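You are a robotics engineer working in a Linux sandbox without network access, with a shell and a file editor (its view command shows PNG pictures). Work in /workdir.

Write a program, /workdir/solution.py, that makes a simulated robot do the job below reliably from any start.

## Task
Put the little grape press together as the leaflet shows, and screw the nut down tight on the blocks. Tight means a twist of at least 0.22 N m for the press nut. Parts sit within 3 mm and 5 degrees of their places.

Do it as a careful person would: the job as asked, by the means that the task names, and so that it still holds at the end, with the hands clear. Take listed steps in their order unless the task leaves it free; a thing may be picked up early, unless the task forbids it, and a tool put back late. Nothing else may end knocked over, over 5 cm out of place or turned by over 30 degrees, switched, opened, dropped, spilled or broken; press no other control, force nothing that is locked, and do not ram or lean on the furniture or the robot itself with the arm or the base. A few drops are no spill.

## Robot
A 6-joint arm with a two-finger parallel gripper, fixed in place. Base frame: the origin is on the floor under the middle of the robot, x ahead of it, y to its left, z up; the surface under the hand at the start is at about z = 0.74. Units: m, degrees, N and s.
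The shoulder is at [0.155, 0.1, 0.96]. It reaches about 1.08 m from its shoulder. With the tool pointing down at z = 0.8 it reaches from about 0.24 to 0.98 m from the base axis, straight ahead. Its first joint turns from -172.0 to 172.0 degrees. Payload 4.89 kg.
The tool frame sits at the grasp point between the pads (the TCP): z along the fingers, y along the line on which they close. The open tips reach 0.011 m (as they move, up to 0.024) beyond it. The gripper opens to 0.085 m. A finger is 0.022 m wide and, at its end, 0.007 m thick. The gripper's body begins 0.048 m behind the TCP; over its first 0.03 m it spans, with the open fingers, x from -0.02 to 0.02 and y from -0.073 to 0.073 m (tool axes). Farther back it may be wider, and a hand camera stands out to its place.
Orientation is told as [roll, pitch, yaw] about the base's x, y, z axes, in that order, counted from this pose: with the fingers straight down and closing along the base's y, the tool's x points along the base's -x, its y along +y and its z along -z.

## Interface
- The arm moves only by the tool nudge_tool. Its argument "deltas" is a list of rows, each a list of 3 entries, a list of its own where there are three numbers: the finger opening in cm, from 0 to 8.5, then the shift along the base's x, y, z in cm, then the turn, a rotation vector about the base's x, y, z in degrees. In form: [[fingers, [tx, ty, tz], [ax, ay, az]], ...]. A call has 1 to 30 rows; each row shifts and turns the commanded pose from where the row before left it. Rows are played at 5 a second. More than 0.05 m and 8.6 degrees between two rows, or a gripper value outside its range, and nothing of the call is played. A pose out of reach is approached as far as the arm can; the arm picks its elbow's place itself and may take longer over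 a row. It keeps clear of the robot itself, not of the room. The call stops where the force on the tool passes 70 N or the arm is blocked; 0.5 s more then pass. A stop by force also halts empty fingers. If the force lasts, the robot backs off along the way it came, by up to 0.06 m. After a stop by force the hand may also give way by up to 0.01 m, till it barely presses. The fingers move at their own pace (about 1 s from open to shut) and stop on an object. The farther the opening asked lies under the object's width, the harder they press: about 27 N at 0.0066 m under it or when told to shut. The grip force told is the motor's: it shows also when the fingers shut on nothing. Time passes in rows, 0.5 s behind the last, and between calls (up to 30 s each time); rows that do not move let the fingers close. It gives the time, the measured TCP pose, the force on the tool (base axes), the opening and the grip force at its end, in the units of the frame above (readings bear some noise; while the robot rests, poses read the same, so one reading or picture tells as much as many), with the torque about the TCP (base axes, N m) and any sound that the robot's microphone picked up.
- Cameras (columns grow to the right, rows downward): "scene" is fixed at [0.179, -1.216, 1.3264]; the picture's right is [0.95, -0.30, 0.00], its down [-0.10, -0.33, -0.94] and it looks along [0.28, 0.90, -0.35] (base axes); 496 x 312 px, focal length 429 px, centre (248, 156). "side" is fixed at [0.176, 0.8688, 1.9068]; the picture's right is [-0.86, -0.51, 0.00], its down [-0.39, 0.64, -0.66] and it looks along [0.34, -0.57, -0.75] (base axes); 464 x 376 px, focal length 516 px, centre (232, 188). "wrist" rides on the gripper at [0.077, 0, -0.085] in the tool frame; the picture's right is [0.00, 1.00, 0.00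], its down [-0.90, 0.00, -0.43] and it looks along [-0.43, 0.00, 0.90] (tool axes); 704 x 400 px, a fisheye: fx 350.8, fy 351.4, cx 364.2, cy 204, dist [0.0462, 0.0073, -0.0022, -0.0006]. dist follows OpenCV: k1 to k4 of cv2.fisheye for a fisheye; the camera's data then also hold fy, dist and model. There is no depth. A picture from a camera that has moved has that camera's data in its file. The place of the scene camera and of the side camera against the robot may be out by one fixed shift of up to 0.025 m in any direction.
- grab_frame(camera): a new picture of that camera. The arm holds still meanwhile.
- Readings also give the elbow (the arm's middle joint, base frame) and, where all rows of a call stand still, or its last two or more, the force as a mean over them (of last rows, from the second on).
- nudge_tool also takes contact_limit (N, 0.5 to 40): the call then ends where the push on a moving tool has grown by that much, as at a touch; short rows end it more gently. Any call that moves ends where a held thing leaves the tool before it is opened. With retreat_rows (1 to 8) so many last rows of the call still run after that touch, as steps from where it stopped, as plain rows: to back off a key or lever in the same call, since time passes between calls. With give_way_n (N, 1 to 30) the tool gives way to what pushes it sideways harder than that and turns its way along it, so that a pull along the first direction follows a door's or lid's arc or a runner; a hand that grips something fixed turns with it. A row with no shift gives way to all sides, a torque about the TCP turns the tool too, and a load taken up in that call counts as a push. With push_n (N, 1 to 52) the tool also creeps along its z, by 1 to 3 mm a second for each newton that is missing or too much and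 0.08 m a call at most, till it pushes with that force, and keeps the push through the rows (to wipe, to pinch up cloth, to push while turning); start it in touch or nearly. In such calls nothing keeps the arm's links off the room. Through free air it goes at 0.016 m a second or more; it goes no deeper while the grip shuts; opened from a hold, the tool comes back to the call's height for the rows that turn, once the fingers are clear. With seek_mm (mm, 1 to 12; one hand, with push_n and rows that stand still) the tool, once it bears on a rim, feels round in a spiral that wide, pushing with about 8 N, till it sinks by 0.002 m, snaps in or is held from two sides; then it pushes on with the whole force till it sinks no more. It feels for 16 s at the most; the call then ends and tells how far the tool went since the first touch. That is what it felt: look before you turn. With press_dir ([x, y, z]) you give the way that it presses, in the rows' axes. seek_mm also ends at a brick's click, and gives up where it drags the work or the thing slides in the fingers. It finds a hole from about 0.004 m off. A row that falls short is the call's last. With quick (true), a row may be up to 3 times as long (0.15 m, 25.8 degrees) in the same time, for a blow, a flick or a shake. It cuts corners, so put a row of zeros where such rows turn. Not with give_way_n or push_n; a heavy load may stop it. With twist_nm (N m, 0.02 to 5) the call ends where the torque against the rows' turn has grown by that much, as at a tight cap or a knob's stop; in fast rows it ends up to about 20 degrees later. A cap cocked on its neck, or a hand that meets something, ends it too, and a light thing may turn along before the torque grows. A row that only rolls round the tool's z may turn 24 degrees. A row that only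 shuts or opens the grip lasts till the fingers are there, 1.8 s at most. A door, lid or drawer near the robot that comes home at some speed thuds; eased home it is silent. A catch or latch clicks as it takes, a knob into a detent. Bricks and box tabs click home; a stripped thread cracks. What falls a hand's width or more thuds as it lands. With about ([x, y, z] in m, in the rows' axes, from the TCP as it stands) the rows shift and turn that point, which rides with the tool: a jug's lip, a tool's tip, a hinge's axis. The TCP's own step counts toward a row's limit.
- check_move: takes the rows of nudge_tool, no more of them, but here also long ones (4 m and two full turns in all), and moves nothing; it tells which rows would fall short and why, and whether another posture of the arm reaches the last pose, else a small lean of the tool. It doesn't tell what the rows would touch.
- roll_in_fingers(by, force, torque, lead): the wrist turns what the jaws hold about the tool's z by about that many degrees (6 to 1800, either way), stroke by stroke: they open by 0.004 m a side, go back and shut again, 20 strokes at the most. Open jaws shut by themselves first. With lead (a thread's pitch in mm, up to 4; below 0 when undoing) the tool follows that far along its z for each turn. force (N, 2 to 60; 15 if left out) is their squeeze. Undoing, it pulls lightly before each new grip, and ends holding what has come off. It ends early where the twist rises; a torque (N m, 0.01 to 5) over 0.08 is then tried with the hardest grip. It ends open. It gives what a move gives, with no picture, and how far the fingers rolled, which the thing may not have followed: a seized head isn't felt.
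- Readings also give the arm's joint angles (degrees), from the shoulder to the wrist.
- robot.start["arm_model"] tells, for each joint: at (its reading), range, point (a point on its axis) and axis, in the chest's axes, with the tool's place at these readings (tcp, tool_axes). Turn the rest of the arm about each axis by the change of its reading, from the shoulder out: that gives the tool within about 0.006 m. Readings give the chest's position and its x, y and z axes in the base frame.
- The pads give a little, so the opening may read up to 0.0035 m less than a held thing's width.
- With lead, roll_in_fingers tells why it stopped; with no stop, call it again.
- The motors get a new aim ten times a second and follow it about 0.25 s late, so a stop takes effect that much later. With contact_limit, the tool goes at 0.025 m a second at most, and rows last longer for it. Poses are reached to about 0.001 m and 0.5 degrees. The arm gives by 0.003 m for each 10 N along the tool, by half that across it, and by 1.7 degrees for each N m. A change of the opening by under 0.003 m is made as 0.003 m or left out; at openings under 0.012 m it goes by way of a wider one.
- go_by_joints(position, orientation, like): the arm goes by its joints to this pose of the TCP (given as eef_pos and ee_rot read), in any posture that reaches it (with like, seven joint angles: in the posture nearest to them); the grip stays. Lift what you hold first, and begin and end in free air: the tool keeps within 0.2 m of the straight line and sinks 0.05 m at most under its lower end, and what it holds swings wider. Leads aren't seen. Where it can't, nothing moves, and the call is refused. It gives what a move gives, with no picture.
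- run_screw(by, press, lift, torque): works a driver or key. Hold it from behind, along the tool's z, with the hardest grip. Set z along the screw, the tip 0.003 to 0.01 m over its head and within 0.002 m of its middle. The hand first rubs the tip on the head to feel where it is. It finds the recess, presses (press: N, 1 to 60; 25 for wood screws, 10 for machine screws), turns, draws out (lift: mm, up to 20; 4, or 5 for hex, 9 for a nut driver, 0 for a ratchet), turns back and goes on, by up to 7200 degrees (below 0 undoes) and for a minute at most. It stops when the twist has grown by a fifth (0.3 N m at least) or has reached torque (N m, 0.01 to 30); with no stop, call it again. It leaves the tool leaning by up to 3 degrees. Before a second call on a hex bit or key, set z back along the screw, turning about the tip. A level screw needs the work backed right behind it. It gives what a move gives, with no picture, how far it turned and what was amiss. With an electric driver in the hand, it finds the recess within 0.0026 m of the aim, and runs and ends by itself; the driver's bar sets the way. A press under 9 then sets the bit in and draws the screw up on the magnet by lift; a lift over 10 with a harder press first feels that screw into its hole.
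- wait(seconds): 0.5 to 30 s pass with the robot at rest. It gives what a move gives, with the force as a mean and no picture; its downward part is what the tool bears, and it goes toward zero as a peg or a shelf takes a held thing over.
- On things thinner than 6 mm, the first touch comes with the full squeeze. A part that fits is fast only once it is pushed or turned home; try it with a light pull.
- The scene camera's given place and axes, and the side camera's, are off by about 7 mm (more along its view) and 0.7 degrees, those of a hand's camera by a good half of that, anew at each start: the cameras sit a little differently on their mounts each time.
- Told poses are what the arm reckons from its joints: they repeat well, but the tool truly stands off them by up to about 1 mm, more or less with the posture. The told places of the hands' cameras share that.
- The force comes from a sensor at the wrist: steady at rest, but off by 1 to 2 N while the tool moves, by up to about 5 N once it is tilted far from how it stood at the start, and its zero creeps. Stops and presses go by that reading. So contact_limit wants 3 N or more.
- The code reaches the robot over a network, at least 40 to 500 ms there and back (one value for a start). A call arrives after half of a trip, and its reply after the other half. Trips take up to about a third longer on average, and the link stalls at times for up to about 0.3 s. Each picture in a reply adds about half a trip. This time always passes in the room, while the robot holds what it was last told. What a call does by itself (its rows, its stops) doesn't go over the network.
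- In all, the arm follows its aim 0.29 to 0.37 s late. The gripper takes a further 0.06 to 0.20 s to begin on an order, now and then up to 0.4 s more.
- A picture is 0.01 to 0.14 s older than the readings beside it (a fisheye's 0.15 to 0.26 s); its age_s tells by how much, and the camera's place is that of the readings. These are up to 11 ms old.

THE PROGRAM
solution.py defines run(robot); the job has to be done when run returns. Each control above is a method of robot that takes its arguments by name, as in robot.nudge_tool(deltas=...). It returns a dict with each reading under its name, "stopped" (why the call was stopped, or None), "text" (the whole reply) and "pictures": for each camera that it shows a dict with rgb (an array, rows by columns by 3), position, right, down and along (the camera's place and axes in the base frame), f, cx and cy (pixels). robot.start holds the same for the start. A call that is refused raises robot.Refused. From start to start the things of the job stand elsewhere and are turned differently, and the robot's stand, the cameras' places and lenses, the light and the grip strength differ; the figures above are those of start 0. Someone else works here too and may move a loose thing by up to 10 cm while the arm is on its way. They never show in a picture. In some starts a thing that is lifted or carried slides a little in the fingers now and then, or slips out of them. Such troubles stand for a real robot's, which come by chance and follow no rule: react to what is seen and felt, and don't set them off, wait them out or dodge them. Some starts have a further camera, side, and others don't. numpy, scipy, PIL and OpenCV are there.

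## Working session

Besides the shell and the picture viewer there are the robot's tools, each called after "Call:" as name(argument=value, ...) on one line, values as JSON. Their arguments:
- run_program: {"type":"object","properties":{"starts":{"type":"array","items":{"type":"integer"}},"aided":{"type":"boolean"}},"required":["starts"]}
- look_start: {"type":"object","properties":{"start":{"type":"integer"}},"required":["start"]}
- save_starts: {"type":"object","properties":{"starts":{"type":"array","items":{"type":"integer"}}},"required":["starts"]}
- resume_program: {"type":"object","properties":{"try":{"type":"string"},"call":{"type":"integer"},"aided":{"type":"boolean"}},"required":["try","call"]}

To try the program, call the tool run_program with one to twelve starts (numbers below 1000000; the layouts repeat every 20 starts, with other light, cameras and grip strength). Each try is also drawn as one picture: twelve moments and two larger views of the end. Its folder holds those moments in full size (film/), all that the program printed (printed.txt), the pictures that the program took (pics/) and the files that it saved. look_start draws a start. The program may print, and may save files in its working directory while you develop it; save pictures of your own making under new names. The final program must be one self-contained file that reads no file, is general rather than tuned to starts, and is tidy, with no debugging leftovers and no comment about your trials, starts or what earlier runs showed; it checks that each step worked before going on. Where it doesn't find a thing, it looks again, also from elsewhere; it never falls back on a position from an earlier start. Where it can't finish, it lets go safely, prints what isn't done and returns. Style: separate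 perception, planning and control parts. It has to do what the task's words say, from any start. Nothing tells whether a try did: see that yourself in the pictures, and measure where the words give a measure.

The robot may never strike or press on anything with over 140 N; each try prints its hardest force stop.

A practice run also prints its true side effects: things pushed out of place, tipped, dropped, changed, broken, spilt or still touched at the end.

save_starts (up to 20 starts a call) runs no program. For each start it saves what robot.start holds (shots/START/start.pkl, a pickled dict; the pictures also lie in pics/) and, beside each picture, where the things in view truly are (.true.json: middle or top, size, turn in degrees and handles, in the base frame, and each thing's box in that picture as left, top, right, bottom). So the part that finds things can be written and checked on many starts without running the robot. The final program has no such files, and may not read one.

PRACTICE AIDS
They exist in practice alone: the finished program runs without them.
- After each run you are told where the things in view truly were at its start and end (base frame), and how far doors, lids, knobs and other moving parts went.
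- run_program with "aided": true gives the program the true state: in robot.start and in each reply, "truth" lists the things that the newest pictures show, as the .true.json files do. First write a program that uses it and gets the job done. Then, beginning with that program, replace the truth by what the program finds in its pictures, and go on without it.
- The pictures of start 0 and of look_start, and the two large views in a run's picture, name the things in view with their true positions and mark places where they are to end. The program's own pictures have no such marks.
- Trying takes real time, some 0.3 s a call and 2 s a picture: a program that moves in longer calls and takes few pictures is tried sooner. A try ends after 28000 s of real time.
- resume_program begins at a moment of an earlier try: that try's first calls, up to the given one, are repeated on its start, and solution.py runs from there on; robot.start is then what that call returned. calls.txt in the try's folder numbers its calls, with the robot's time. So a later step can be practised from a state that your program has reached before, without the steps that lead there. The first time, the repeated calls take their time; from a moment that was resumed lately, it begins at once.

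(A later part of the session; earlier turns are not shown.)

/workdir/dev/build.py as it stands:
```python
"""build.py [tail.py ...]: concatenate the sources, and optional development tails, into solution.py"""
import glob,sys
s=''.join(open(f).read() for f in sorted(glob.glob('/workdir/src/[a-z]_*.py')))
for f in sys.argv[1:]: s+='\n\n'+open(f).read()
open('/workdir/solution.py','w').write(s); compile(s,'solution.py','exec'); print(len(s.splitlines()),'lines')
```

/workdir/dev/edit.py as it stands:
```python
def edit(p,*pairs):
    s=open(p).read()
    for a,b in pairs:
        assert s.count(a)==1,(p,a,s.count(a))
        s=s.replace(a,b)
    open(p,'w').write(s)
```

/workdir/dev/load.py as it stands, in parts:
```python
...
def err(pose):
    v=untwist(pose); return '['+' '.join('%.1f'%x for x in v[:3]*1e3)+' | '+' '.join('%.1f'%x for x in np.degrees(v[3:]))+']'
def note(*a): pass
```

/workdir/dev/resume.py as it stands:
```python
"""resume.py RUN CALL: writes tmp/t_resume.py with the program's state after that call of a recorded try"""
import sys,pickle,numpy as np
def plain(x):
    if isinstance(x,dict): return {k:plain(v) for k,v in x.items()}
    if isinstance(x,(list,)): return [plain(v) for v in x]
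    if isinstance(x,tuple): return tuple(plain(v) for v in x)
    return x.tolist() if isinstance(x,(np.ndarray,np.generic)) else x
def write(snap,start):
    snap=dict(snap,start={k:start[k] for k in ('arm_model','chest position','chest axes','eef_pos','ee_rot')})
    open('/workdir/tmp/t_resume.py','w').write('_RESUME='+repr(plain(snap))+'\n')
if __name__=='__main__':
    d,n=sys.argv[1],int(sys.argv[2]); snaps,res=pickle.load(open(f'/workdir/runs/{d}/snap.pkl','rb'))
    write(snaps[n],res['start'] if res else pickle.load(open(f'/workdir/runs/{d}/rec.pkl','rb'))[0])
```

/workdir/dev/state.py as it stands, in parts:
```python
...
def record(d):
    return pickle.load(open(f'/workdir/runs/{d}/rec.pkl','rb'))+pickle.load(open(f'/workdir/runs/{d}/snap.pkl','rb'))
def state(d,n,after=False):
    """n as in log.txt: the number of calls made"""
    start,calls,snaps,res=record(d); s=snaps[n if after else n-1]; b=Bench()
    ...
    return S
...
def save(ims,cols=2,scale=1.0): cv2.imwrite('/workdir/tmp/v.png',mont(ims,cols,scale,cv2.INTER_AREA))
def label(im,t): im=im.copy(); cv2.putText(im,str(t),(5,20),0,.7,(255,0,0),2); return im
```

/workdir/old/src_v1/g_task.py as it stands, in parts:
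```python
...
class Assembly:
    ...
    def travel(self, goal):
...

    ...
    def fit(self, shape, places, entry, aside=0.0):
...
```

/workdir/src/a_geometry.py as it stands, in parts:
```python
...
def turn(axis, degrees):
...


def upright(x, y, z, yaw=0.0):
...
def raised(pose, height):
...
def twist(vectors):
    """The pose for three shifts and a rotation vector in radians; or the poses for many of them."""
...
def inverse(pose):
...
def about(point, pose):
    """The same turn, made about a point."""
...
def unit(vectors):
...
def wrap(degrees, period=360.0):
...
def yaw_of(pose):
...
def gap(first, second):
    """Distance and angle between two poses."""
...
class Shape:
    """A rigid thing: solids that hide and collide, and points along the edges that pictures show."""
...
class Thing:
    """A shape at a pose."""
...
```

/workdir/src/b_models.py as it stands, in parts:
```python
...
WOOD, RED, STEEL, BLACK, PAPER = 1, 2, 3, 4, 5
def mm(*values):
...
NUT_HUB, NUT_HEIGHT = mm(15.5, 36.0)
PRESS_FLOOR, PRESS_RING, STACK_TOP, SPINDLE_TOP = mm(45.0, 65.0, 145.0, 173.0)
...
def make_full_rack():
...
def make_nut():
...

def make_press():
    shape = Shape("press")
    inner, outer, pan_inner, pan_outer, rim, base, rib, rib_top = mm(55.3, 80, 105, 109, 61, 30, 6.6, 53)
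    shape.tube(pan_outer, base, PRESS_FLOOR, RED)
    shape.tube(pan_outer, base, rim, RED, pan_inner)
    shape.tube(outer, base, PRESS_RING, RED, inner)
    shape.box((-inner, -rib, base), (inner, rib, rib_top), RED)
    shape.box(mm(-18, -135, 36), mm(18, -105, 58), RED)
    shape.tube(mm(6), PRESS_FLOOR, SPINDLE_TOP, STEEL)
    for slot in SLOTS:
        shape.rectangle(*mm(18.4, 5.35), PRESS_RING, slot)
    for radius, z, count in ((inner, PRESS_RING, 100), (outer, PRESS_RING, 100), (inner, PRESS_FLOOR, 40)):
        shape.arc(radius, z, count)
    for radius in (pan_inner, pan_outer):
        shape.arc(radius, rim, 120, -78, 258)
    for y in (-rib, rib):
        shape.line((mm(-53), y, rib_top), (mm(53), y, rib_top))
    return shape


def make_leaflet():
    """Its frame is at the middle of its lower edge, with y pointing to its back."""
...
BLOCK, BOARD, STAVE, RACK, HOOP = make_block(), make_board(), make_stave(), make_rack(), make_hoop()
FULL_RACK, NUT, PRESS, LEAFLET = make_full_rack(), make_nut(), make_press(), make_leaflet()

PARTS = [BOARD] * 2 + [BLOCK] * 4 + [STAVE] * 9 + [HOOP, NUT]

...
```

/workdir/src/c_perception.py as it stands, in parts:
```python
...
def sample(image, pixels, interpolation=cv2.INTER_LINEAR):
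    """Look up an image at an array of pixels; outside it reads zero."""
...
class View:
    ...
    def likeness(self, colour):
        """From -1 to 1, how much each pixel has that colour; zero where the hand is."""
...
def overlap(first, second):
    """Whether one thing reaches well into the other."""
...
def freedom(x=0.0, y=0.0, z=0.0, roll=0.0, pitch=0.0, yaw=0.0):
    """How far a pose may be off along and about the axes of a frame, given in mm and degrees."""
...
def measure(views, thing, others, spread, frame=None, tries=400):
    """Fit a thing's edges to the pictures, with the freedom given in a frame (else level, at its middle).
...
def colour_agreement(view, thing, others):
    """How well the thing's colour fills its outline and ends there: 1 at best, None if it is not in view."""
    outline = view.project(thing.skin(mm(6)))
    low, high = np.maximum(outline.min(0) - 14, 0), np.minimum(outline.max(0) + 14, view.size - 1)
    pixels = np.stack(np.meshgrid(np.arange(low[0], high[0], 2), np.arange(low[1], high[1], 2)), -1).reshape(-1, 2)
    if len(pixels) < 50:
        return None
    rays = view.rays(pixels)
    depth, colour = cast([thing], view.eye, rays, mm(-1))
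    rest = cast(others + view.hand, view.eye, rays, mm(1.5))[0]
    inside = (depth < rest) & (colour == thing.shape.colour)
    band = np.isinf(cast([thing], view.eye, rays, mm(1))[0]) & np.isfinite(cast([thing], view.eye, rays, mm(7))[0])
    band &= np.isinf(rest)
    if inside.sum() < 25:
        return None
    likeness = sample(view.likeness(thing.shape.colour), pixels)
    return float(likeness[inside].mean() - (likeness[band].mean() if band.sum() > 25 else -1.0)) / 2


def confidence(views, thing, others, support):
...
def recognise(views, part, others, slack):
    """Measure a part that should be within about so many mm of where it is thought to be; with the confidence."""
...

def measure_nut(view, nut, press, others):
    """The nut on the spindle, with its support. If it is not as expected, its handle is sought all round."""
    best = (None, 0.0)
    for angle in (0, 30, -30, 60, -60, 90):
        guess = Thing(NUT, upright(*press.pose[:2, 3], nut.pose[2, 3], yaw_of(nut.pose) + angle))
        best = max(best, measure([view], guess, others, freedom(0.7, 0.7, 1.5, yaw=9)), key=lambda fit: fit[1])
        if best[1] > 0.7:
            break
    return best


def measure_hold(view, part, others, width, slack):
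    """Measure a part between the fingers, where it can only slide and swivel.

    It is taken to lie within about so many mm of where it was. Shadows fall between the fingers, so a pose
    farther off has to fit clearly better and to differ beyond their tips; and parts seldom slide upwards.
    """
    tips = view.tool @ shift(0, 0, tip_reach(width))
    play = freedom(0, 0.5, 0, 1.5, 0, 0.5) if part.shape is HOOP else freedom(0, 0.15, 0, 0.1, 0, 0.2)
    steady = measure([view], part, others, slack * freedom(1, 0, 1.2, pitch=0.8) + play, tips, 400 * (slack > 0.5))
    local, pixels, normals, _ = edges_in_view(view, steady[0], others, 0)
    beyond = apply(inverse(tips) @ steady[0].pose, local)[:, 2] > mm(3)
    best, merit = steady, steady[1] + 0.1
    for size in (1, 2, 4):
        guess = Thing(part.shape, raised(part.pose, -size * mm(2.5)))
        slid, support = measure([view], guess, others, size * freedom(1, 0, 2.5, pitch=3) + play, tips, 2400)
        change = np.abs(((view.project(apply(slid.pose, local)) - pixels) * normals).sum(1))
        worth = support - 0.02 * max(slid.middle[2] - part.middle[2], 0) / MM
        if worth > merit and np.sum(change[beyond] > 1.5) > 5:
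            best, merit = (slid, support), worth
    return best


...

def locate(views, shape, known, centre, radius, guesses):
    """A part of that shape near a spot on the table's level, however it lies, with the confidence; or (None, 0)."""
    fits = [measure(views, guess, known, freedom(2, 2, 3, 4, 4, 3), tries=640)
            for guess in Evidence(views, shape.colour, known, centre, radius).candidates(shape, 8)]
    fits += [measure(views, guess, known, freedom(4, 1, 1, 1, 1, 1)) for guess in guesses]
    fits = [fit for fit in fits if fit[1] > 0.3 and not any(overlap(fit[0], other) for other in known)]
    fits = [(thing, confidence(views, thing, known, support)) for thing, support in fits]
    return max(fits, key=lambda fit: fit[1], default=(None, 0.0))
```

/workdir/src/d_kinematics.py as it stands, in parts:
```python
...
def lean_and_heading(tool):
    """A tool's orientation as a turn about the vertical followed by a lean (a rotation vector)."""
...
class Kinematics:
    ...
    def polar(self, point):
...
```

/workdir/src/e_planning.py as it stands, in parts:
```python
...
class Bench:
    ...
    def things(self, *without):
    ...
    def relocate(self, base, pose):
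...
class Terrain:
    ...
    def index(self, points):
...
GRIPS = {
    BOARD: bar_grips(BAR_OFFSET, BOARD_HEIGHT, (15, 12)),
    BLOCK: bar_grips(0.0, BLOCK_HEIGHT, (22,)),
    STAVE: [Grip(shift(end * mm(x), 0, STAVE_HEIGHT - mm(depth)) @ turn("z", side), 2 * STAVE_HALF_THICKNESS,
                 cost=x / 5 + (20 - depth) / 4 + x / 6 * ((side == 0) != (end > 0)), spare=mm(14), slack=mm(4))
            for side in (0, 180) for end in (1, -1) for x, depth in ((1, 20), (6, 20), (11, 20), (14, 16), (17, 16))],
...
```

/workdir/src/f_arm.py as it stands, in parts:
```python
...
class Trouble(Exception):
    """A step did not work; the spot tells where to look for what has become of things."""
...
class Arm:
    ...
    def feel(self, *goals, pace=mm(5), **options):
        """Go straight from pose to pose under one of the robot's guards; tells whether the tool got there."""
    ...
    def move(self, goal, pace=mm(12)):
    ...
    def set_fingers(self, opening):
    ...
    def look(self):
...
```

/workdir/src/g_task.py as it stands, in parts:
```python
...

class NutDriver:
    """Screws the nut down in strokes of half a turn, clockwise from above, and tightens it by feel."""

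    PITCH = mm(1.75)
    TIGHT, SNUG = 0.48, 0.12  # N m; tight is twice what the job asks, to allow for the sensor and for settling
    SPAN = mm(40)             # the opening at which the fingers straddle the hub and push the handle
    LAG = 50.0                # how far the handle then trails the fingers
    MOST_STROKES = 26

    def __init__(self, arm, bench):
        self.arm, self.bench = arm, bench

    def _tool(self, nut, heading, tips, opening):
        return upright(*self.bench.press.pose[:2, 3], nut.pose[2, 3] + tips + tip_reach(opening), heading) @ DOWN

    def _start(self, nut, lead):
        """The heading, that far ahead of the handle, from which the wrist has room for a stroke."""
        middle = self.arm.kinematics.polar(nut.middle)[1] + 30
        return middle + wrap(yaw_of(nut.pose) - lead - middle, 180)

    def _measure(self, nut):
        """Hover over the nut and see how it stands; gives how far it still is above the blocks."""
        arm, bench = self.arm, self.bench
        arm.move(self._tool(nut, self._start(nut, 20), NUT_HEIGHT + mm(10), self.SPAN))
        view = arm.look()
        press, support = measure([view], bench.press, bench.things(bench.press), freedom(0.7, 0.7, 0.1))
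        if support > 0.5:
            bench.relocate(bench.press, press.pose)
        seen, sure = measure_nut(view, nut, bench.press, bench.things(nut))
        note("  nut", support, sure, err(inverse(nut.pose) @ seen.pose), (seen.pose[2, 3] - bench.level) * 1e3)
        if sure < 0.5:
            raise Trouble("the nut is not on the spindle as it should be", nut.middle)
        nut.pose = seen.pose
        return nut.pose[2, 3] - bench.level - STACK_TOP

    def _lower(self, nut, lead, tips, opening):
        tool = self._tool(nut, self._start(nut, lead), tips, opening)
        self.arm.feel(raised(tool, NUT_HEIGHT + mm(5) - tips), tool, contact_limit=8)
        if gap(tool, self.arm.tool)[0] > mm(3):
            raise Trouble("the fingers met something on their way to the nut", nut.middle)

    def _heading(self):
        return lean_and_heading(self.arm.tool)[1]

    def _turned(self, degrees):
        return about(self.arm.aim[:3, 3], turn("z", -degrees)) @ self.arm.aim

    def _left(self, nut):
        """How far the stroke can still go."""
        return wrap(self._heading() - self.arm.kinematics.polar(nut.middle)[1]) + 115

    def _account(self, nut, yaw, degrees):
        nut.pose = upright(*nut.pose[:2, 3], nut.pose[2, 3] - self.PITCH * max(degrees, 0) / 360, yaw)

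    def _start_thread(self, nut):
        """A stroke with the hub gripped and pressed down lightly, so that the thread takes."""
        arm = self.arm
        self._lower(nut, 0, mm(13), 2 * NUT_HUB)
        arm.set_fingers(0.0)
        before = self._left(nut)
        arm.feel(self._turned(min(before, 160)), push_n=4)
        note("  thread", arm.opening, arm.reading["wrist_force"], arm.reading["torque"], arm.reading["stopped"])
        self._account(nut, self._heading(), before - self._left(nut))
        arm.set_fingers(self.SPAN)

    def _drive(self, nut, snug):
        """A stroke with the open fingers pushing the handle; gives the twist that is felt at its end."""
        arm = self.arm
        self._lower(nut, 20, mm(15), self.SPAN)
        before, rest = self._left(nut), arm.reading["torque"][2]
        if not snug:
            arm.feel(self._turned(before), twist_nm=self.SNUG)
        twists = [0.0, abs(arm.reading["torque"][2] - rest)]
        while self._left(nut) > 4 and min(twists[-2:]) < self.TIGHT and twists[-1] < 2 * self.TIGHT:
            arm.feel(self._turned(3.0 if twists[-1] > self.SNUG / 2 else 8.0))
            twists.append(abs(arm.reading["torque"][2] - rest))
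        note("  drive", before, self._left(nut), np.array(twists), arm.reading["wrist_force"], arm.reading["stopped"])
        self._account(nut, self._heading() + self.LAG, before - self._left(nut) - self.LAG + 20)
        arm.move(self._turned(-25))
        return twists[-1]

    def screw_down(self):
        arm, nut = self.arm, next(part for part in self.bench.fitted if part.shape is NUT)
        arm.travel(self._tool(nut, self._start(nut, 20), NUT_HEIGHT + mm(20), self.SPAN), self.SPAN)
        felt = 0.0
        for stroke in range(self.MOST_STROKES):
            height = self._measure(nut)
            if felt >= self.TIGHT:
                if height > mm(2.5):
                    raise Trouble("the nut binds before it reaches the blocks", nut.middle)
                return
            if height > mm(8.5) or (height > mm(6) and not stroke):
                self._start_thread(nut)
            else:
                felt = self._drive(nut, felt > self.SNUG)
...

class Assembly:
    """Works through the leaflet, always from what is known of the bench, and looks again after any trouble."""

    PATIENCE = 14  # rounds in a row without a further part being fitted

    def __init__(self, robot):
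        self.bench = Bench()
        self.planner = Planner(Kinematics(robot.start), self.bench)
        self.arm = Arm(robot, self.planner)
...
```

```bash
cd /workdir && for s in 3 6; do echo == $s; grep -v confidence runs/019_start$s/log.txt | cut -c1-200 | sed -n '/plan nut press/,$p' | grep -v 'check' | awk '$1>400' | head -24; done; cat > tmp/q.py <<'EOF'
exec(open('/workdir/dev/state.py').read())
ims=[]
for d,n in (('019_start0',54),('019_start0',183),('019_start1',166),('019_start1',284),('019_start1',344),('019_start6',183)):
    S=state(d,n); v=S.view
    lk=cv2.cvtColor(((v.likeness(WOOD)+1)*127).astype(np.uint8),cv2.COLOR_GRAY2BGR)
    ims+= [label(v.rgb[:,:,::-1][40:400,190:540],d[4:]+' %d'%n),lk[40:400,190:540]]
save(ims,4)
EOF
rm -f tmp/v.png; python3 tmp/q.py
```

```text
== 3
401   drive 210 3.99 [0.0, 0.01, 0.15, 0.28, 0.01] [0.3, 0.1, 0.8] None
406   nut 0.892 0.838 [0.1 0.0 0.0 | 0.0 0.0 -0.9] 146
409   drive 213 176 [0.0, 0.03, 1.01] [0.3, 0.2, 1.1] None
410 !! nudge_tool stopped in row 4: the held thing left the tool; the commande []
410 TROUBLE the arm did not get where it was sent [0.728, 0.02, 0.923]
422     refind press 0.578 [0.3 0.1 0.0 | 0.0 0.0 -0.4]
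425   nut 0.887 0.86 [0.0 0.0 -0.1 | 0.0 0.0 2.4] 146
428 !! nudge_tool stopped in row 2: the held thing left the tool; the commande []
430 !! nudge_tool stopped in row 2: the held thing left the tool; the commande []
431   drive 208 163 [0.0, 0.36, 0.18, 0.74, 0.02, 2.02] [-0.5, 0.0, 0.6] None
432 !! nudge_tool stopped in row 4: the held thing left the tool; the commande []
432 TROUBLE the arm did not get where it was sent [0.728, 0.02, 0.923]
444     refind press 0.604 [0.2 0.3 -0.0 | 0.0 0.0 -0.1]
447   nut 0.863 0.867 [-0.0 -0.0 0.1 | 0.0 0.0 4.0] 146
451   drive 197 165 [0.0, 0.18, 0.91, 2.14] [-0.6, -0.2, 1.0] None
452 !! nudge_tool stopped in row 4: the held thing left the tool; the commande []
452 TROUBLE the arm did not get where it was sent [0.729, 0.02, 0.923]
464     refind press 0.581 [0.1 0.1 0.1 | 0.0 0.0 -0.1]
467   nut 0.852 0.806 [-0.0 0.0 0.2 | 0.0 0.0 2.1] 146
471   drive 197 164 [0.0, 0.17, 0.91, 2.23] [0.2, -1.0, 1.3] None
472 !! nudge_tool stopped in row 4: the held thing left the tool; the commande []
472 TROUBLE the arm did not get where it was sent [0.729, 0.02, 0.923]
484     refind press 0.621 [-0.0 -0.1 -0.4 | 0.0 0.0 0.1]
487   nut 0.828 0.873 [0.2 -0.0 0.3 | 0.0 0.0 2.1] 146
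== 6
405   nut 0.731 0.802 [-0.1 -0.0 0.2 | 0.0 0.0 -0.1] 151
408   drive 210 0.0136 [0.0, 0.02] [-1.1, -0.8, 0.8] None
413   nut 0.677 0.822 [0.0 0.1 -0.2 | 0.0 0.0 -1.3] 150
416   drive 209 0.0231 [0.0, 0.02] [-0.1, -0.1, 0.8] None
421   nut 0.775 0.807 [-0.0 0.0 -0.1 | 0.0 0.0 -1.1] 149
424   drive 209 0.0142 [0.0, 0.0] [-0.7, -0.2, 0.9] None
429   nut 0.728 0.796 [-0.0 -0.0 0.4 | 0.0 0.0 -1.3] 148
432   drive 209 0.222 [0.0, 0.02] [-1.6, -1.0, 0.7] None
437   nut 0.748 0.762 [-0.0 -0.0 0.0 | 0.0 0.0 -0.7] 147
440   drive 210 -0.179 [0.0, 0.01] [-0.4, -0.5, 0.6] None
445   nut 0.734 0.801 [0.1 0.1 -0.2 | 0.0 0.0 -0.1] 146
452 !! nudge_tool stopped in row 2: the held thing left the tool; the commande []
453   drive 210 40.5 [0.0, 0.0, 0.17, 0.28, 0.01, 0.91, 0.0, 1.56] [0.1, -0.9, 0.4] None
454 !! nudge_tool stopped in row 5: the held thing left the tool; the commande []
454 TROUBLE the arm did not get where it was sent [0.788, -0.075, 0.922]
466     refind press 0.581 [-0.3 -0.1 -0.2 | 0.0 0.0 -0.3]
469   nut 0.711 0.722 [-0.5 0.0 0.1 | 0.0 0.0 5.1] 146
472   drive 75.1 36.6 [0.0, 0.01, 1.29] [-1.8, -0.6, 0.7] None
473 !! nudge_tool stopped in row 5: the held thing left the tool; the commande []
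473 TROUBLE the arm did not get where it was sent [0.789, -0.076, 0.922]
485     refind press 0.597 [0.0 0.1 -0.1 | 0.0 0.0 -0.2]
488   nut 0.709 0.697 [0.1 -0.0 -0.4 | 0.0 0.0 32.5] 145
492   drive 98.7 36.7 [0.0, 0.16, 0.89, 2.08] [-0.6, -0.7, 0.4] None
493 !! nudge_tool stopped in row 4: the held thing left the tool; the commande []
```

View /workdir/tmp/v.png

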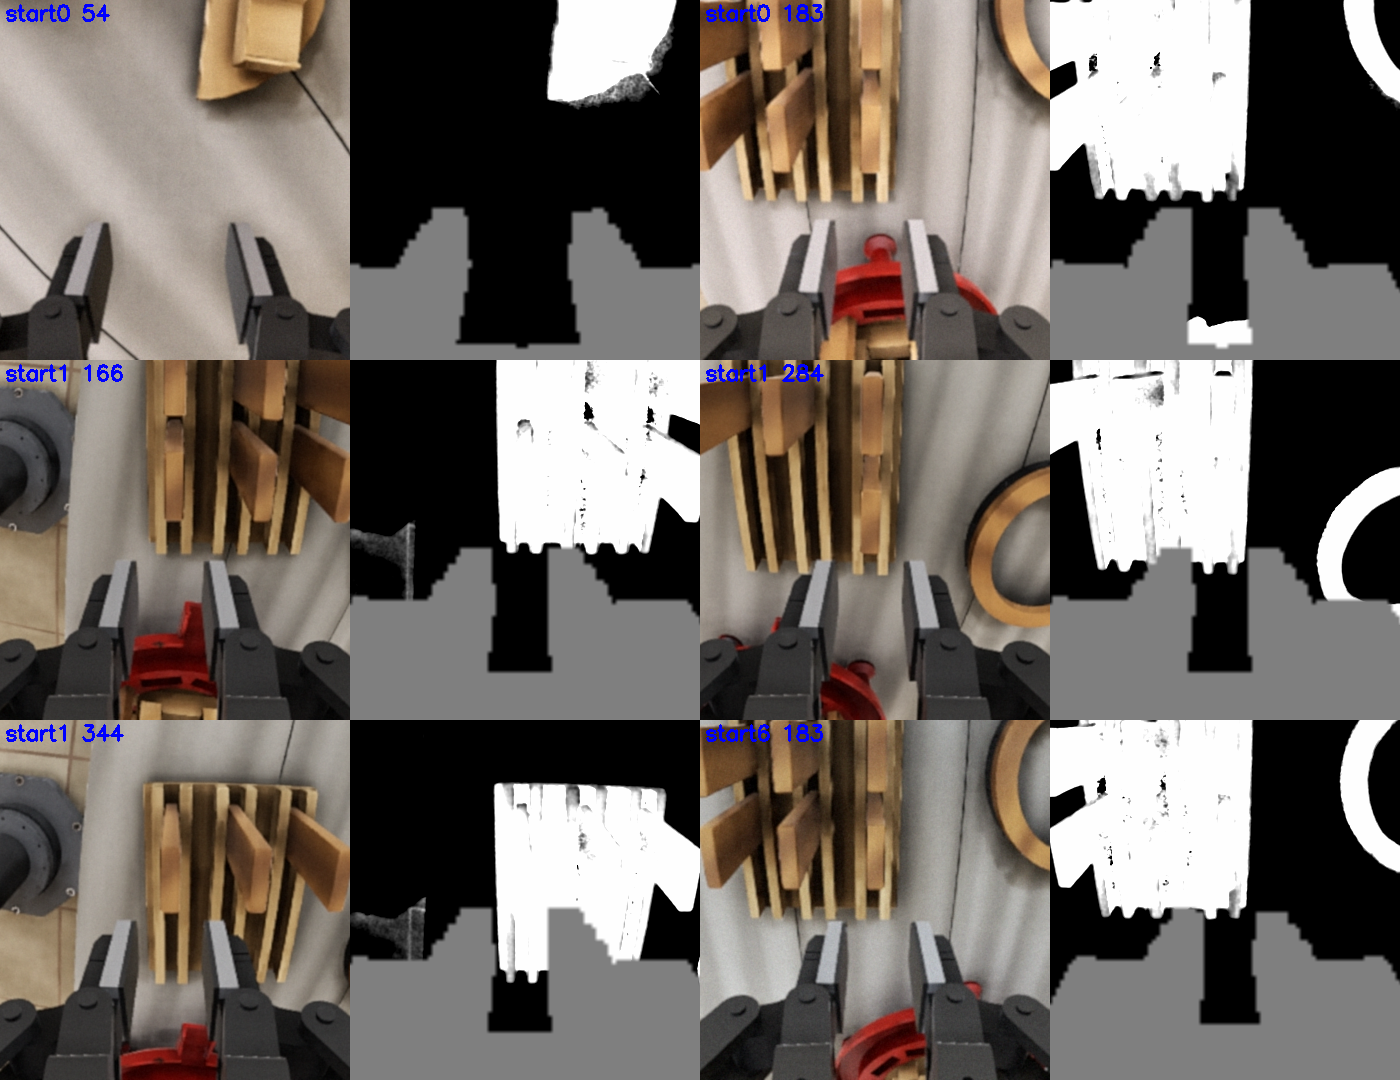

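```bash
cd /workdir && cat > tmp/q.py <<'EOF'
exec(open('/workdir/dev/state.py').read())
for d,lo,hi in (('019_start3',395,432),('019_start6',445,455)):
    calls=record(d)[1]; print(d)
    for n in range(lo,hi+1):
        name,kw,r=calls[n-1]
        if name=='grab_frame':
            t=[t for t in r.get('truth',[]) if 'nut' in t['name']]
            if t and n<hi-20: print(n,'look',t[0]['centre'],t[0]['yaw'])
            continue
        rot=sum(x[2][2] for x in kw['deltas'])
        if abs(r['eef_pos'][2]-.922)<.01: print(n,'t%.1f'%r['time_s'],len(kw['deltas']),'cmd %.1f'%rot,{k:v for k,v in kw.items() if k!='deltas'},'yaw',r['ee_rot'][2],'w',r['gripper_width'],r['grasp_force'],'T',r['torque'],'F',r['wrist_force'],(r['stopped'] or '')[:70])
print(calls[453][2]['text'][:900])
EOF
python3 tmp/q.py; grep -n "drive" runs/019_start0/log.txt | sed -n '7,12p' | cut -c1-150;  grep -n "drive" runs/019_start1/log.txt | sed -n '7,12p' | cut -c1-150
```

```text
019_start3
396 t982.3 11 cmd 0.1 {'contact_limit': 8} yaw 97.0 w 0.0403 0.1 T [-0.01, 0.02, 0.03] F [0.2, 0.1, 1.1] 
397 t988.9 30 cmd -181.4 {'twist_nm': 0.12} yaw -84.1 w 0.0406 0.5 T [-0.05, 0.04, 0.08] F [0.3, 0.0, 0.5] 
398 t990.3 8 cmd -29.0 {'twist_nm': 0.12} yaw -94.9 w 0.0403 0.0 T [0.05, 0.04, 0.04] F [0.3, -0.2, 0.8] stopped in row 4: the torque grew by the amount asked; the commanded p
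399 t991.5 3 cmd -8.0 {} yaw -102.7 w 0.0413 1.1 T [-0.01, 0.01, 0.18] F [0.2, 0.2, 0.5] 
400 t992.8 2 cmd -3.0 {} yaw -105.7 w 0.0413 1.2 T [-0.01, 0.03, 0.31] F [0.3, 0.2, 0.4] 
401 t994.5 2 cmd -3.0 {} yaw -109.3 w 0.04 0.0 T [0.0, 0.03, 0.04] F [0.3, 0.1, 0.8] 
402 t996.4 6 cmd 25.0 {} yaw -84.3 w 0.04 0.0 T [0.01, 0.02, 0.03] F [0.4, 0.1, 0.6] 
407 t1009.3 11 cmd -0.9 {'contact_limit': 8} yaw 100.0 w 0.04 0.0 T [-0.01, 0.04, 0.02] F [0.3, 0.0, 1.1] 
408 t1011.7 30 cmd -179.9 {'twist_nm': 0.12} yaw 69.0 w 0.04 0.0 T [-0.02, 0.02, 0.05] F [0.3, 0.2, 0.7] stopped in row 10: the torque grew by the amount asked; the commanded 
409 t1013.5 3 cmd -8.0 {} yaw 62.3 w 0.0422 19.4 T [0.0, 0.03, 1.03] F [0.3, 0.2, 1.1] 
410 t1014.8 6 cmd 25.0 {} yaw 79.4 w 0.0403 0.1 T [0.0, 0.01, 0.05] F [0.1, 0.0, 0.5] stopped in row 4: the held thing left the tool; the commanded pose is 
426 t1053.0 11 cmd 2.4 {'contact_limit': 8} yaw 94.2 w 0.0403 0.0 T [-0.02, 0.02, 0.04] F [0.3, 0.1, 1.0] 
427 t1055.3 30 cmd -179.0 {'twist_nm': 0.12} yaw 64.3 w 0.0378 9.3 T [-0.02, -0.01, 0.4] F [-0.2, 0.3, 1.3] stopped in row 10: the torque grew by the amount asked; the commanded 
428 t1056.3 2 cmd -3.0 {} yaw 60.8 w 0.0419 0.7 T [0.0, 0.02, 0.22] F [0.1, 0.1, 0.8] stopped in row 2: the held thing left the tool; the commanded pose is 
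429 t1057.9 2 cmd -3.0 {} yaw 58.6 w 0.0406 15.0 T [0.01, -0.02, 0.78] F [-0.2, -0.2, 1.4] 
430 t1058.9 2 cmd -3.0 {} yaw 54.7 w 0.0486 0.0 T [-0.04, -0.06, 0.02] F [-0.3, 0.2, 0.5] stopped in row 2: the held thing left the tool; the commanded pose is 
431 t1060.7 3 cmd -8.0 {} yaw 50.0 w 0.0448 20.0 T [-0.38, -0.12, 2.06] F [-0.5, 0.0, 0.6] 
432 t1062.1 6 cmd 25.0 {} yaw 66.7 w 0.0314 0.2 T [-0.02, 0.03, 0.02] F [0.2, 0.1, 1.0] stopped in row 4: the held thing left the tool; the commanded pose is 
019_start6
446 t1257.7 11 cmd -0.1 {'contact_limit': 8} yaw 89.0 w 0.0406 0.1 T [0.09, -0.14, 0.01] F [-1.0, -0.4, 1.0] 
447 t1263.5 30 cmd -181.1 {'twist_nm': 0.12} yaw -50.6 w 0.0406 0.0 T [-0.01, -0.05, 0.01] F [-0.4, 0.2, 0.4] stopped in row 25: the torque grew by the amount asked; the commanded 
448 t1265.1 3 cmd -8.0 {} yaw -57.9 w 0.0413 0.8 T [0.07, -0.04, 0.18] F [-0.2, -0.4, 0.8] 
449 t1266.5 2 cmd -3.0 {} yaw -60.8 w 0.0413 1.6 T [0.05, -0.11, 0.29] F [-0.8, -0.2, 0.6] 
450 t1268.6 2 cmd -3.0 {} yaw -64.3 w 0.0425 0.1 T [0.04, -0.08, 0.0] F [-0.6, -0.1, 0.3] 
451 t1270.8 3 cmd -8.0 {} yaw -70.9 w 0.0413 17.4 T [-0.01, -0.11, 0.92] F [-0.3, -0.3, 0.6] 
452 t1272.5 2 cmd -3.0 {} yaw -75.3 w 0.0495 0.1 T [0.06, -0.01, 0.01] F [-0.1, -0.1, 0.8] stopped in row 2: the held thing left the tool; the commanded pose is 
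453 t1274.7 3 cmd -8.0 {} yaw -80.4 w 0.0441 18.3 T [0.08, 0.18, 1.57] F [0.1, -0.9, 0.4] 
454 t1276.4 6 cmd 25.0 {} yaw -60.9 w 0.0406 0.1 T [0.07, -0.09, 0.01] F [-0.7, -0.3, 0.7] stopped in row 5: the held thing left the tool; the commanded pose is 
time_s: 1276.4
eef_pos: [0.7882, -0.0753, 0.9221]
ee_rot: [-0.2, 0.1, -60.9]
wrist_force: [-0.7, -0.3, 0.7]
torque: [0.07, -0.09, 0.01]
gripper_width: 0.0406
grasp_force: 0.1
joint angles: [-16.4, 36.6, 0.0, 73.9, 110.3, 90.1, 44.5]
elbow: [0.3051, -0.0651, 1.301]
joints allow a turn about the tool's z of: [130.0, -220.0]
chest position: [0.0002, 0.0001, 0.96]
chest axes: [[1.0, 0.0, 0.0], [0.0, 1.0, 0.0], [0.0, 0.0, 1.0]]
stopped in row 5: the held thing left the tool; the commanded pose is now the measured one
289:403   drive 210 -0.135 [0.0, 0.02] [-0.9, -0.2, -0.3] None
291:411   drive 210 0.0867 [0.0, 0.02] [-0.5, 0.1, -0.1] None
293:429   drive 210 2.49 [0.0, 0.01, 0.13, 0.14, 0.15, 0.17, 0.01, 0.23, 0.27, 0.29, 0.38, 0.01, 0.07] [-0.8, 0.5, 0.5] None
295:437   drive 213 175 [0.0, 0.0, 1.03] [-0.5, 0.4, 0.7] None
304:458   drive 203 166 [0.0, 0.42, 0.39, 0.37, 1.25] [0.9, -1.0, 0.3] None
311:477   drive 198 162 [0.0, 0.03, 1.31] [0.6, -1.1, 0.0] None
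536:550   drive 209 -0.162 [0.0, 0.03] [1.5, 0.0, 1.1] None
538:558   drive 210 0.221 [0.0, 0.01] [1.4, 0.3, 1.0] None
540:578   drive 209 6.87 [0.0, 0.0, 0.12, 0.13, 0.15, 0.19, 0.17, 0.19, 0.22, 0.29, 0.31, 0.19, 0.39, 0.52, 0.63] [0.8, -0.6, 1.3] None
547:598   drive 216 170 [0.0, 0.0, 0.01, 1.06] [0.8, -0.2, 1.1] None
554:617   drive 202 166 [0.0, 0.02, 1.28] [1.7, -1.2, 1.7] None
561:636   drive 198 163 [0.0, 0.01, 1.31] [1.9, -1.0, 1.6] None
```

```bash
cd /workdir && for s in 3 0 1 6; do stat -c '%y %n' runs/019_start$s/{log.txt,film.png}; tail -1 runs/019_start$s/log.txt; done; grep -v confidence runs/019_start6/log.txt | grep -B3 -m1 'fingers met' | cut -c1-170; cat > tmp/q.py <<'EOF'
exec(open('/workdir/dev/state.py').read())
import re
d='019_start6'; n=int([l for l in open(f'/workdir/runs/{d}/log.txt') if 'fingers met' in l][0].split()[0])
for k in range(n-4,n+1):
    name,kw,r=record(d)[1][k-1]; print(k,name,r.get('gripper_width'),r.get('eef_pos'),kw.get('deltas',[[None]])[0][0],r.get('stopped'))
EOF
python3 tmp/q.py; grep -v confidence runs/019_start0/log.txt | sed -n '/TROUBLE the half/,+12p' | cut -c1-170;  grep -v confidence runs/019_start6/log.txt | head -5 | cut -c1-170
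```

```text
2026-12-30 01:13:27.002947524 +0000 runs/019_start3/log.txt
1970-01-01 00:00:00.000000000 +0000 runs/019_start3/film.png
670 cpu 124
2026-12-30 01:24:57.471372685 +0000 runs/019_start0/log.txt
1970-01-01 00:00:00.000000000 +0000 runs/019_start0/film.png
697 cpu 502
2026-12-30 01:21:29.766586143 +0000 runs/019_start1/log.txt
1970-01-01 00:00:00.000000000 +0000 runs/019_start1/film.png
829 cpu 241
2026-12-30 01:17:42.701853984 +0000 runs/019_start6/log.txt
1970-01-01 00:00:00.000000000 +0000 runs/019_start6/film.png
693 cpu 153
543     refind press 0.608 [0.1 0.1 -0.2 | 0.0 0.0 0.0]
543     check hoop 0.668 [-0.0 0.0 0.0 | 0.0 0.0 -0.0]
546   nut 0.709 0.695 [0.0 -0.0 0.4 | 0.0 0.0 89.8] 146
547 TROUBLE the fingers met something on their way to the nut [0.788, -0.075, 0.902]
543 grab_frame None None None None
544 nudge_tool 0.0406 [0.788, -0.0752, 0.9622] 4.0 None
545 nudge_tool 0.0406 [0.788, -0.0752, 0.952] 4.0 None
546 grab_frame None None None None
547 nudge_tool 0.0406 [0.7882, -0.0757, 0.9384] 4.0 stopped in row 22: the force on the tool changed by as much as was asked; the commanded pose now lies on the row's line, as far along as the tool got
 54 TROUBLE the half board is not where it was [0.583, -0.35, 0.757]
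 66     locate half board 0.725 [642.8 -289.5 738.4 | 0.3 0.1 -136.5]
 66     check block 0.826 [0.5 -0.1 0.1 | 0.0 0.0 0.7]
 66 plan half board press 0 [26.0 28.0 24.0 | 0.0 15.0 0.0] [0.0 0.0 45.0 | 0.0 0.0 0.0]
 69   confirm half board 0.819 [0.7 -0.1 0.2 | -0.3 -0.8 -0.1]
 71   confirm half board 0.713 [0.0 -0.1 -0.4 | 0.6 -0.8 0.4]
 72   shut 0.0181 26.2 [0.4 0.3 -0.5 | -0.7 -0.9 -0.3]
 76   hold 0.649 [-0.2 -0.0 -0.3 | -0.0 -2.3 -0.0]
 76     base 0.932 [0.0 -0.1 -0.4 | 0.0 0.0 0.1] off [1.5 5.6 44.0 | 0.1 -1.5 -0.2]
 78   hold 0.673 [-0.3 -0.0 -0.2 | -0.1 -2.5 -0.1]
 78     base 0.919 [-0.0 -0.1 0.2 | 0.0 0.0 0.0] off [0.4 0.4 24.4 | 0.2 -0.1 -0.2]
 79   touch [0.4 0.7 0.2 | 0.2 0.3 -0.2] [0.3, -0.3, 0.4]
 82   left 0.648 [0.4 0.3 0.6 | 0.0 0.0 -0.5]
 35 calibrated 5 0.907 [0.788, -0.075, 0.738] 93.8 [-0.0027, 0.001, -0.0053, 0.0026, 0.0074, -0.0032]
 35 surveyed True []
 35 plan half board press 0 [20.0 28.0 24.0 | 0.0 15.0 0.0] [0.0 0.0 45.0 | 0.0 0.0 180.0]
 37   confirm half board 0.792 [-0.5 0.6 0.4 | 0.0 0.0 -5.3]
 39   confirm half board 0.73 [0.5 -0.1 0.3 | 0.0 0.0 -0.1]
```

```bash
cd /workdir && cat > tmp/e1.py <<'EOF'
import sys; sys.path.insert(0,'/workdir/dev')
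from edit import edit
edit('/workdir/src/b_models.py',
('''def make_press():''','''def make_handle():
    """The nut with no edges but those of its balls, which alone tell how it is turned."""
    shape = Shape("nut")
    shape.solids, shape.balls = NUT.solids, NUT.balls
    return shape


def make_press():'''),
('''FULL_RACK, NUT, PRESS, LEAFLET = make_full_rack(), make_nut(), make_press(), make_leaflet()
''','''FULL_RACK, NUT, PRESS, LEAFLET = make_full_rack(), make_nut(), make_press(), make_leaflet()
HANDLE = make_handle()
'''))
s=open('/workdir/src/c_perception.py').read()
a=s.index('def measure_nut('); b=s.index('def measure_hold(')
s=s[:a]+'''def measure_nut(view, nut, press, others):
    """The nut on the spindle, with its support. Its handle is sought all round, but likeliest where it was."""
    guess = Thing(NUT, upright(*press.pose[:2, 3], nut.pose[2, 3], yaw_of(nut.pose)))
    pose = measure([view], guess, others, freedom(0.7, 0.7, 1.5, yaw=3))[0].pose
    fits = [measure([view], Thing(HANDLE, pose @ turn("z", angle)), others, freedom(0.3, 0.3, 0.3, yaw=8))
            for angle in range(-80, 81, 20)]
    handle = max(fits, key=lambda fit: fit[1] - gap(fit[0].pose, pose)[1] / 600)[0]
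    return measure([view], Thing(NUT, handle.pose), others, freedom(0.5, 0.5, 1.0, yaw=1), tries=0)


'''+s[b:]
open('/workdir/src/c_perception.py','w').write(s)
edit('/workdir/src/c_perception.py',
('''    band &= np.isinf(rest)
    if inside.sum() < 25:
        return None
    likeness = sample(view.likeness(thing.shape.colour), pixels)
    return float(likeness[inside].mean() - (likeness[band].mean() if band.sum() > 25 else -1.0)) / 2
''','''    if inside.sum() < 25:
        return None
    likeness = sample(view.likeness(thing.shape.colour), pixels)
    spilt = np.sum((likeness + 1)[band & np.isinf(rest)]) / max(band.sum(), 1)
    return float(likeness[inside].mean() + 1 - spilt) / 2
'''),
('''def locate(views, shape, known, centre, radius, guesses):''','''def settle(views, part, support, known):
    """Lay a part that is nearly level on its face, if it then fits about as well; gives it with its support."""
    axes = part.pose[:3, :3] * np.sign(part.pose[2, :3])
    axis = axes[:, axes[2].argmax()]
    if axis[2] > np.cos(np.radians(6)):
        lean = unit(np.cross(axis, (0, 0, 1))) * np.arccos(min(axis[2], 1.0))
        level = Thing(part.shape, about(part.middle, twist([0, 0, 0, *lean])) @ part.pose)
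        level, level_support = measure(views, level, known, freedom(1.5, 1.5, 1.5, yaw=2))
        if level_support > support - 0.04:
            return level, level_support
    return part, support


def locate(views, shape, known, centre, radius, guesses):'''),
('''    fits = [fit for fit in fits if fit[1] > 0.3 and not any(overlap(fit[0], other) for other in known)]
''','''    fits = [settle(views, *fit, known) for fit in fits if fit[1] > 0.3]
    fits = [fit for fit in fits if not any(overlap(fit[0], other) for other in known)]
'''))
s=open('/workdir/src/g_task.py').read()
a=s.index('class NutDriver:'); b=s.index('class Assembly:')
s=s[:a]+'''class NutDriver:
    """Screws the nut down by its hub in strokes of half a turn, clockwise from above, and tightens it by feel."""

    PITCH = mm(1.75)
    TIGHT, SNUG = 0.5, 0.12  # N m; tight is over twice what the job asks, to allow for the sensor and for settling
    OPEN = mm(42)
    MOST_STROKES = 24

    def __init__(self, arm, bench):
        self.arm, self.bench = arm, bench

    def _tool(self, nut, height):
        """The pose that far above the grip on the hub, turned so that the wrist has room for a stroke."""
        middle = self.arm.kinematics.polar(nut.middle)[1] + 30
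        heading = middle + wrap(yaw_of(nut.pose) - middle, 180)
        return upright(*self.bench.press.pose[:2, 3], nut.pose[2, 3] + height, heading) @ GRIPS[NUT][0].tool

    def _measure(self, nut):
        """Hover over the nut and see how it stands; gives how far it still is above the blocks."""
        arm, bench = self.arm, self.bench
        arm.move(self._tool(nut, mm(33)))
        view = arm.look()
        press, support = measure([view], bench.press, bench.things(bench.press), freedom(0.7, 0.7, 0.1))
        if support > 0.5:
            bench.relocate(bench.press, press.pose)
        seen, sure = measure_nut(view, nut, bench.press, bench.things(nut))
        note("  nut", support, sure, err(inverse(nut.pose) @ seen.pose), (seen.pose[2, 3] - bench.level) * 1e3)
        if sure < 0.5:
            raise Trouble("the nut is not on the spindle as it should be", nut.middle)
        nut.pose = seen.pose
        return nut.pose[2, 3] - bench.level - STACK_TOP

    def _take(self, nut):
        arm, tool = self.arm, self._tool(nut, 0.0)
        arm.feel(self._tool(nut, mm(30)), tool, contact_limit=8)
        if gap(tool, arm.tool)[0] > mm(3):
            raise Trouble("the fingers met something on their way to the nut", nut.middle)
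        arm.set_fingers(0.0)
        if abs(arm.opening - 2 * NUT_HUB) > mm(3):
            arm.set_fingers(self.OPEN)
            raise Trouble("the fingers did not close on the nut as they should", nut.middle)

    def _left(self, nut):
        """How many degrees the stroke can still go."""
        return wrap(lean_and_heading(self.arm.tool)[1] - self.arm.kinematics.polar(nut.middle)[1]) + 115

    def _turn(self, degrees, **options):
        self.arm.feel(about(self.arm.aim[:3, 3], turn("z", -degrees)) @ self.arm.aim, **options)

    def _stroke(self, nut):
        """Turn briskly, pressing lightly, while the nut runs free, and by small steps once it bears.

        Gives the twist that is felt at the end.
        """
        arm = self.arm
        self._take(nut)
        before, rest, felt = self._left(nut), arm.reading["torque"][2], 0.0
        for _ in range(40):
            self._turn(4.0)
            felt = arm.reading["torque"][2] - rest
            note("    turn", self._left(nut), felt, arm.opening, arm.reading["wrist_force"], arm.reading["stopped"])
            if felt < self.SNUG / 2 and self._left(nut) > 8:
                self._turn(self._left(nut), push_n=4, twist_nm=self.SNUG)
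                note("    run", self._left(nut), arm.reading["torque"][2] - rest, arm.reading["wrist_force"], arm.reading["stopped"])
            if felt >= self.TIGHT or self._left(nut) < 3:
                break
        turned = before - self._left(nut)
        nut.pose = raised(nut.pose @ turn("z", -turned), -self.PITCH * turned / 360)
        arm.set_fingers(self.OPEN)
        arm.move(raised(arm.aim, mm(33)))
        return felt

    def screw_down(self):
        nut, felt = next(part for part in self.bench.fitted if part.shape is NUT), 0.0
        self.arm.travel(self._tool(nut, mm(45)), self.OPEN)
        for _ in range(self.MOST_STROKES):
            height = self._measure(nut)
            if felt < self.TIGHT:
                felt = self._stroke(nut)
            elif height < mm(2.5):
                return
            else:
                raise Trouble("the nut binds before it reaches the blocks", nut.middle)
        raise Trouble("the nut does not go down", nut.middle)


'''+s[b:]
open('/workdir/src/g_task.py','w').write(s)
EOF
python3 tmp/e1.py
cat > tmp/q.py <<'EOF'
exec(open('/workdir/dev/state.py').read())
import re
rng=np.random.default_rng(0)
for d in ('019_start6','019_start3','019_start0','019_start1'):
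    L=[int(l.split()[0]) for l in open(f'/workdir/runs/{d}/log.txt') if re.match(r'\s*\d+   nut ',l)]
    out=[]
    for n in L[::2]:
        S=state(d,n); nut=[p for p in S.bench.fitted if p.shape is NUT][0]
        t=[t for t in S.reply['truth'] if 'nut' in t['name']]
        t0=time.time(); r=[measure_nut(S.view,Thing(NUT,nut.pose@turn('z',a)),S.bench.press,S.bench.things(nut)) for a in (0,35,90)]
        out.append('%d:%s %.2f z%.1f'%(n,'/'.join('%.0f'%wrap(yaw_of(f.pose)-(t[0]['yaw'] if t else yaw_of(nut.pose)),180) for f,s in r),r[0][1],(r[0][0].pose[2,3]-S.bench.level)*1e3)+('T' if t else ''))
    print(d,'  '.join(out),(time.time()-t0)/3)
for d in ('019_start6','019_start0','019_start1'):
    L=[int(l.split()[0]) for l in open(f'/workdir/runs/{d}/log.txt') if 'stave is not where' in l]
    out=[]
    for n in L:
        S=state(d,n); p=min(S.bench.loose,key=lambda p:np.linalg.norm((p.middle-S.view.tool[:3,3])[:2]))
        out.append('%.2f'%recognise([S.view],p,S.bench.things(p),3)[1])
    print(d,out)
EOF
python3 tmp/q.py
```

```text
019_start6 353:-1/-1/-0 0.69 z155.4  367:0/0/-1 0.80 z154.3  381:0/0/0 0.79 z152.9  397:-1/-1/-1 0.77 z151.5  413:-1/-1/-1 0.82 z149.6  429:-1/-1/-1 0.80 z148.3  445:-0/0/-0 0.80 z146.3  488:5/5/5 0.70 z145.4  527:4/4/4 0.71 z145.5  562:-87/-87/-87 0.76 z146.3  594:63/63/63 0.81 z146.2  630:5/5/5 0.68 z146.2  669:3/3/4 0.73 z145.9 0.39268692334493
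019_start3 302:1/1/1 0.87 z155.7  317:0/0/0 0.88 z154.6  331:0/0/0 0.84 z153.1  347:-1/-1/-1 0.82 z151.5  363:-1/-1/-1 0.85 z149.7  379:0/0/0 0.84 z148.3  395:0/0/0 0.84 z146.6  425:3/2/3 0.85 z145.6  467:2/2/2 0.82 z145.8  506:2/2/2 0.82 z146.0  546:2/2/2 0.86 z146.0  586:3/2/3 0.86 z146.2  625:2/2/2 0.90 z146.4  665:2/2/2 0.87 z146.0 0.39157875378926593
019_start0 324:-6/-6/-6 0.74 z155.9  338:0/0/0 0.83 z155.0  352:1/1/1 0.82 z153.3  368:0/1/-0 0.79 z151.7  384:0/0/0 0.73 z150.3  400:0/0/0 0.77 z148.7  416:0/0/0 0.77 z146.9  453:-1/-1/-1 0.81 z145.9  493:3/3/80 0.77 z146.1  533:1/1/1 0.81 z146.5  573:3/3/3 0.80 z146.5  612:2/2/2 0.82 z146.5  652:3/3/5 0.81 z146.4  692:5/5/5 0.78 z146.4 0.34181666374206543
019_start1 471:-0/-0/-0 0.78 z155.6  485:-0/-0/-0 0.81 z154.8  499:0/0/0 0.84 z153.1  515:-1/-0/-1 0.77 z151.6  531:-0/-0/-0 0.79 z150.0  547:-2/-2/-2 0.78 z148.4  563:-2/-2/-2 0.76 z146.6  614:2/2/2 0.79 z146.5  652:3/3/4 0.79 z146.4  690:4/4/4 0.81 z146.3  728:1/1/1 0.83 z146.3  767:2/2/2 0.82 z146.5  805:2/2/2 0.79 z146.6 0.41608572006225586
019_start6 ['0.64', '0.76', '0.80']
019_start0 ['0.48']
019_start1 ['0.52', '0.82', '0.70', '0.70', '0.76', '0.64', '0.71', '0.70', '0.77', '0.72', '0.82', '0.74']
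```

```bash
cd /workdir && python3 dev/resume.py 019_start6 350 && python3 dev/build.py dev/t_log.py tmp/t_resume.py
```

```text
2190 lines
```

Call:
resume_program(try="019_start6", call=350, aided=true)

```text
start 6: the program ran to its end; ended at 1448 s after 192 calls; force stops 0; side effects: none; picture: runs/020_start6/film.png
truly, at the start (base frame, m): grape press middle [0.801, -0.075, 0.827], turned 94.0 degrees; half board middle [0.598, -0.085, 0.758], turned -35.0 degrees; half board middle [0.732, -0.294, 0.758], turned 16.0 degrees; notched block middle [0.583, -0.429, 0.759], turned -85.0 degrees; notched block middle [0.574, -0.316, 0.759], turned 117.0 degrees; notched block middle [0.679, -0.428, 0.759], turned -88.0 degrees; notched block middle [0.859, -0.273, 0.759], turned 36.0 degrees; oak stave middle [0.635, 0.246, 0.798], turned -90.0 degrees; oak stave middle [0.635, 0.194, 0.798], turned -90.0 degrees; oak stave middle [0.635, 0.142, 0.798], turned -90.0 degrees; oak stave middle [0.68, 0.246, 0.798], turned -90.0 degrees; oak stave middle [0.68, 0.194, 0.798], turned -90.0 degrees; oak stave middle [0.68, 0.142, 0.798], turned -90.0 degrees; oak stave middle [0.725, 0.245, 0.798], turned -90.0 degrees; oak stave middle [0.725, 0.193, 0.798], turned -90.0 degrees; oak stave middle [0.725, 0.142, 0.798], turned -90.0 degrees
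truly, at the end (base frame, m): grape press middle [0.801, -0.075, 0.827], turned 94.0 degrees; half board middle [0.82, -0.073, 0.803], turned -86.0 degrees; half board middle [0.757, -0.077, 0.803], turned 94.0 degrees; notched block middle [0.816, -0.074, 0.866], turned -86.0 degrees; notched block middle [0.79, -0.104, 0.834], turned -176.0 degrees; notched block middle [0.76, -0.077, 0.866], turned -87.0 degrees; notched block middle [0.787, -0.048, 0.834], turned -176.0 degrees; oak stave middle [0.724, -0.08, 0.835], turned -86.0 degrees; oak stave middle [0.773, -0.013, 0.835], turned -166.0 degrees; oak stave middle [0.741, -0.12, 0.835], turned 134.0 degrees; oak stave middle [0.848, -0.049, 0.835], turned -66.0 degrees; oak stave middle [0.781, -0.14, 0.835], turned 174.0 degrees; oak stave middle [0.817, -0.017, 0.835], turned 154.0 degrees; oak stave middle [0.851, -0.093, 0.835], turned -106.0 degrees; oak stave middle [0.736, -0.037, 0.835], turned -125.0 degrees; oak stave middle [0.824, -0.129, 0.835], turned -146.0 degrees
Trouble: the arm did not get where it was sent.
Trouble: the arm did not get where it was sent.
Trouble: the arm did not get where it was sent.
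The press is together and its nut is tight.
```

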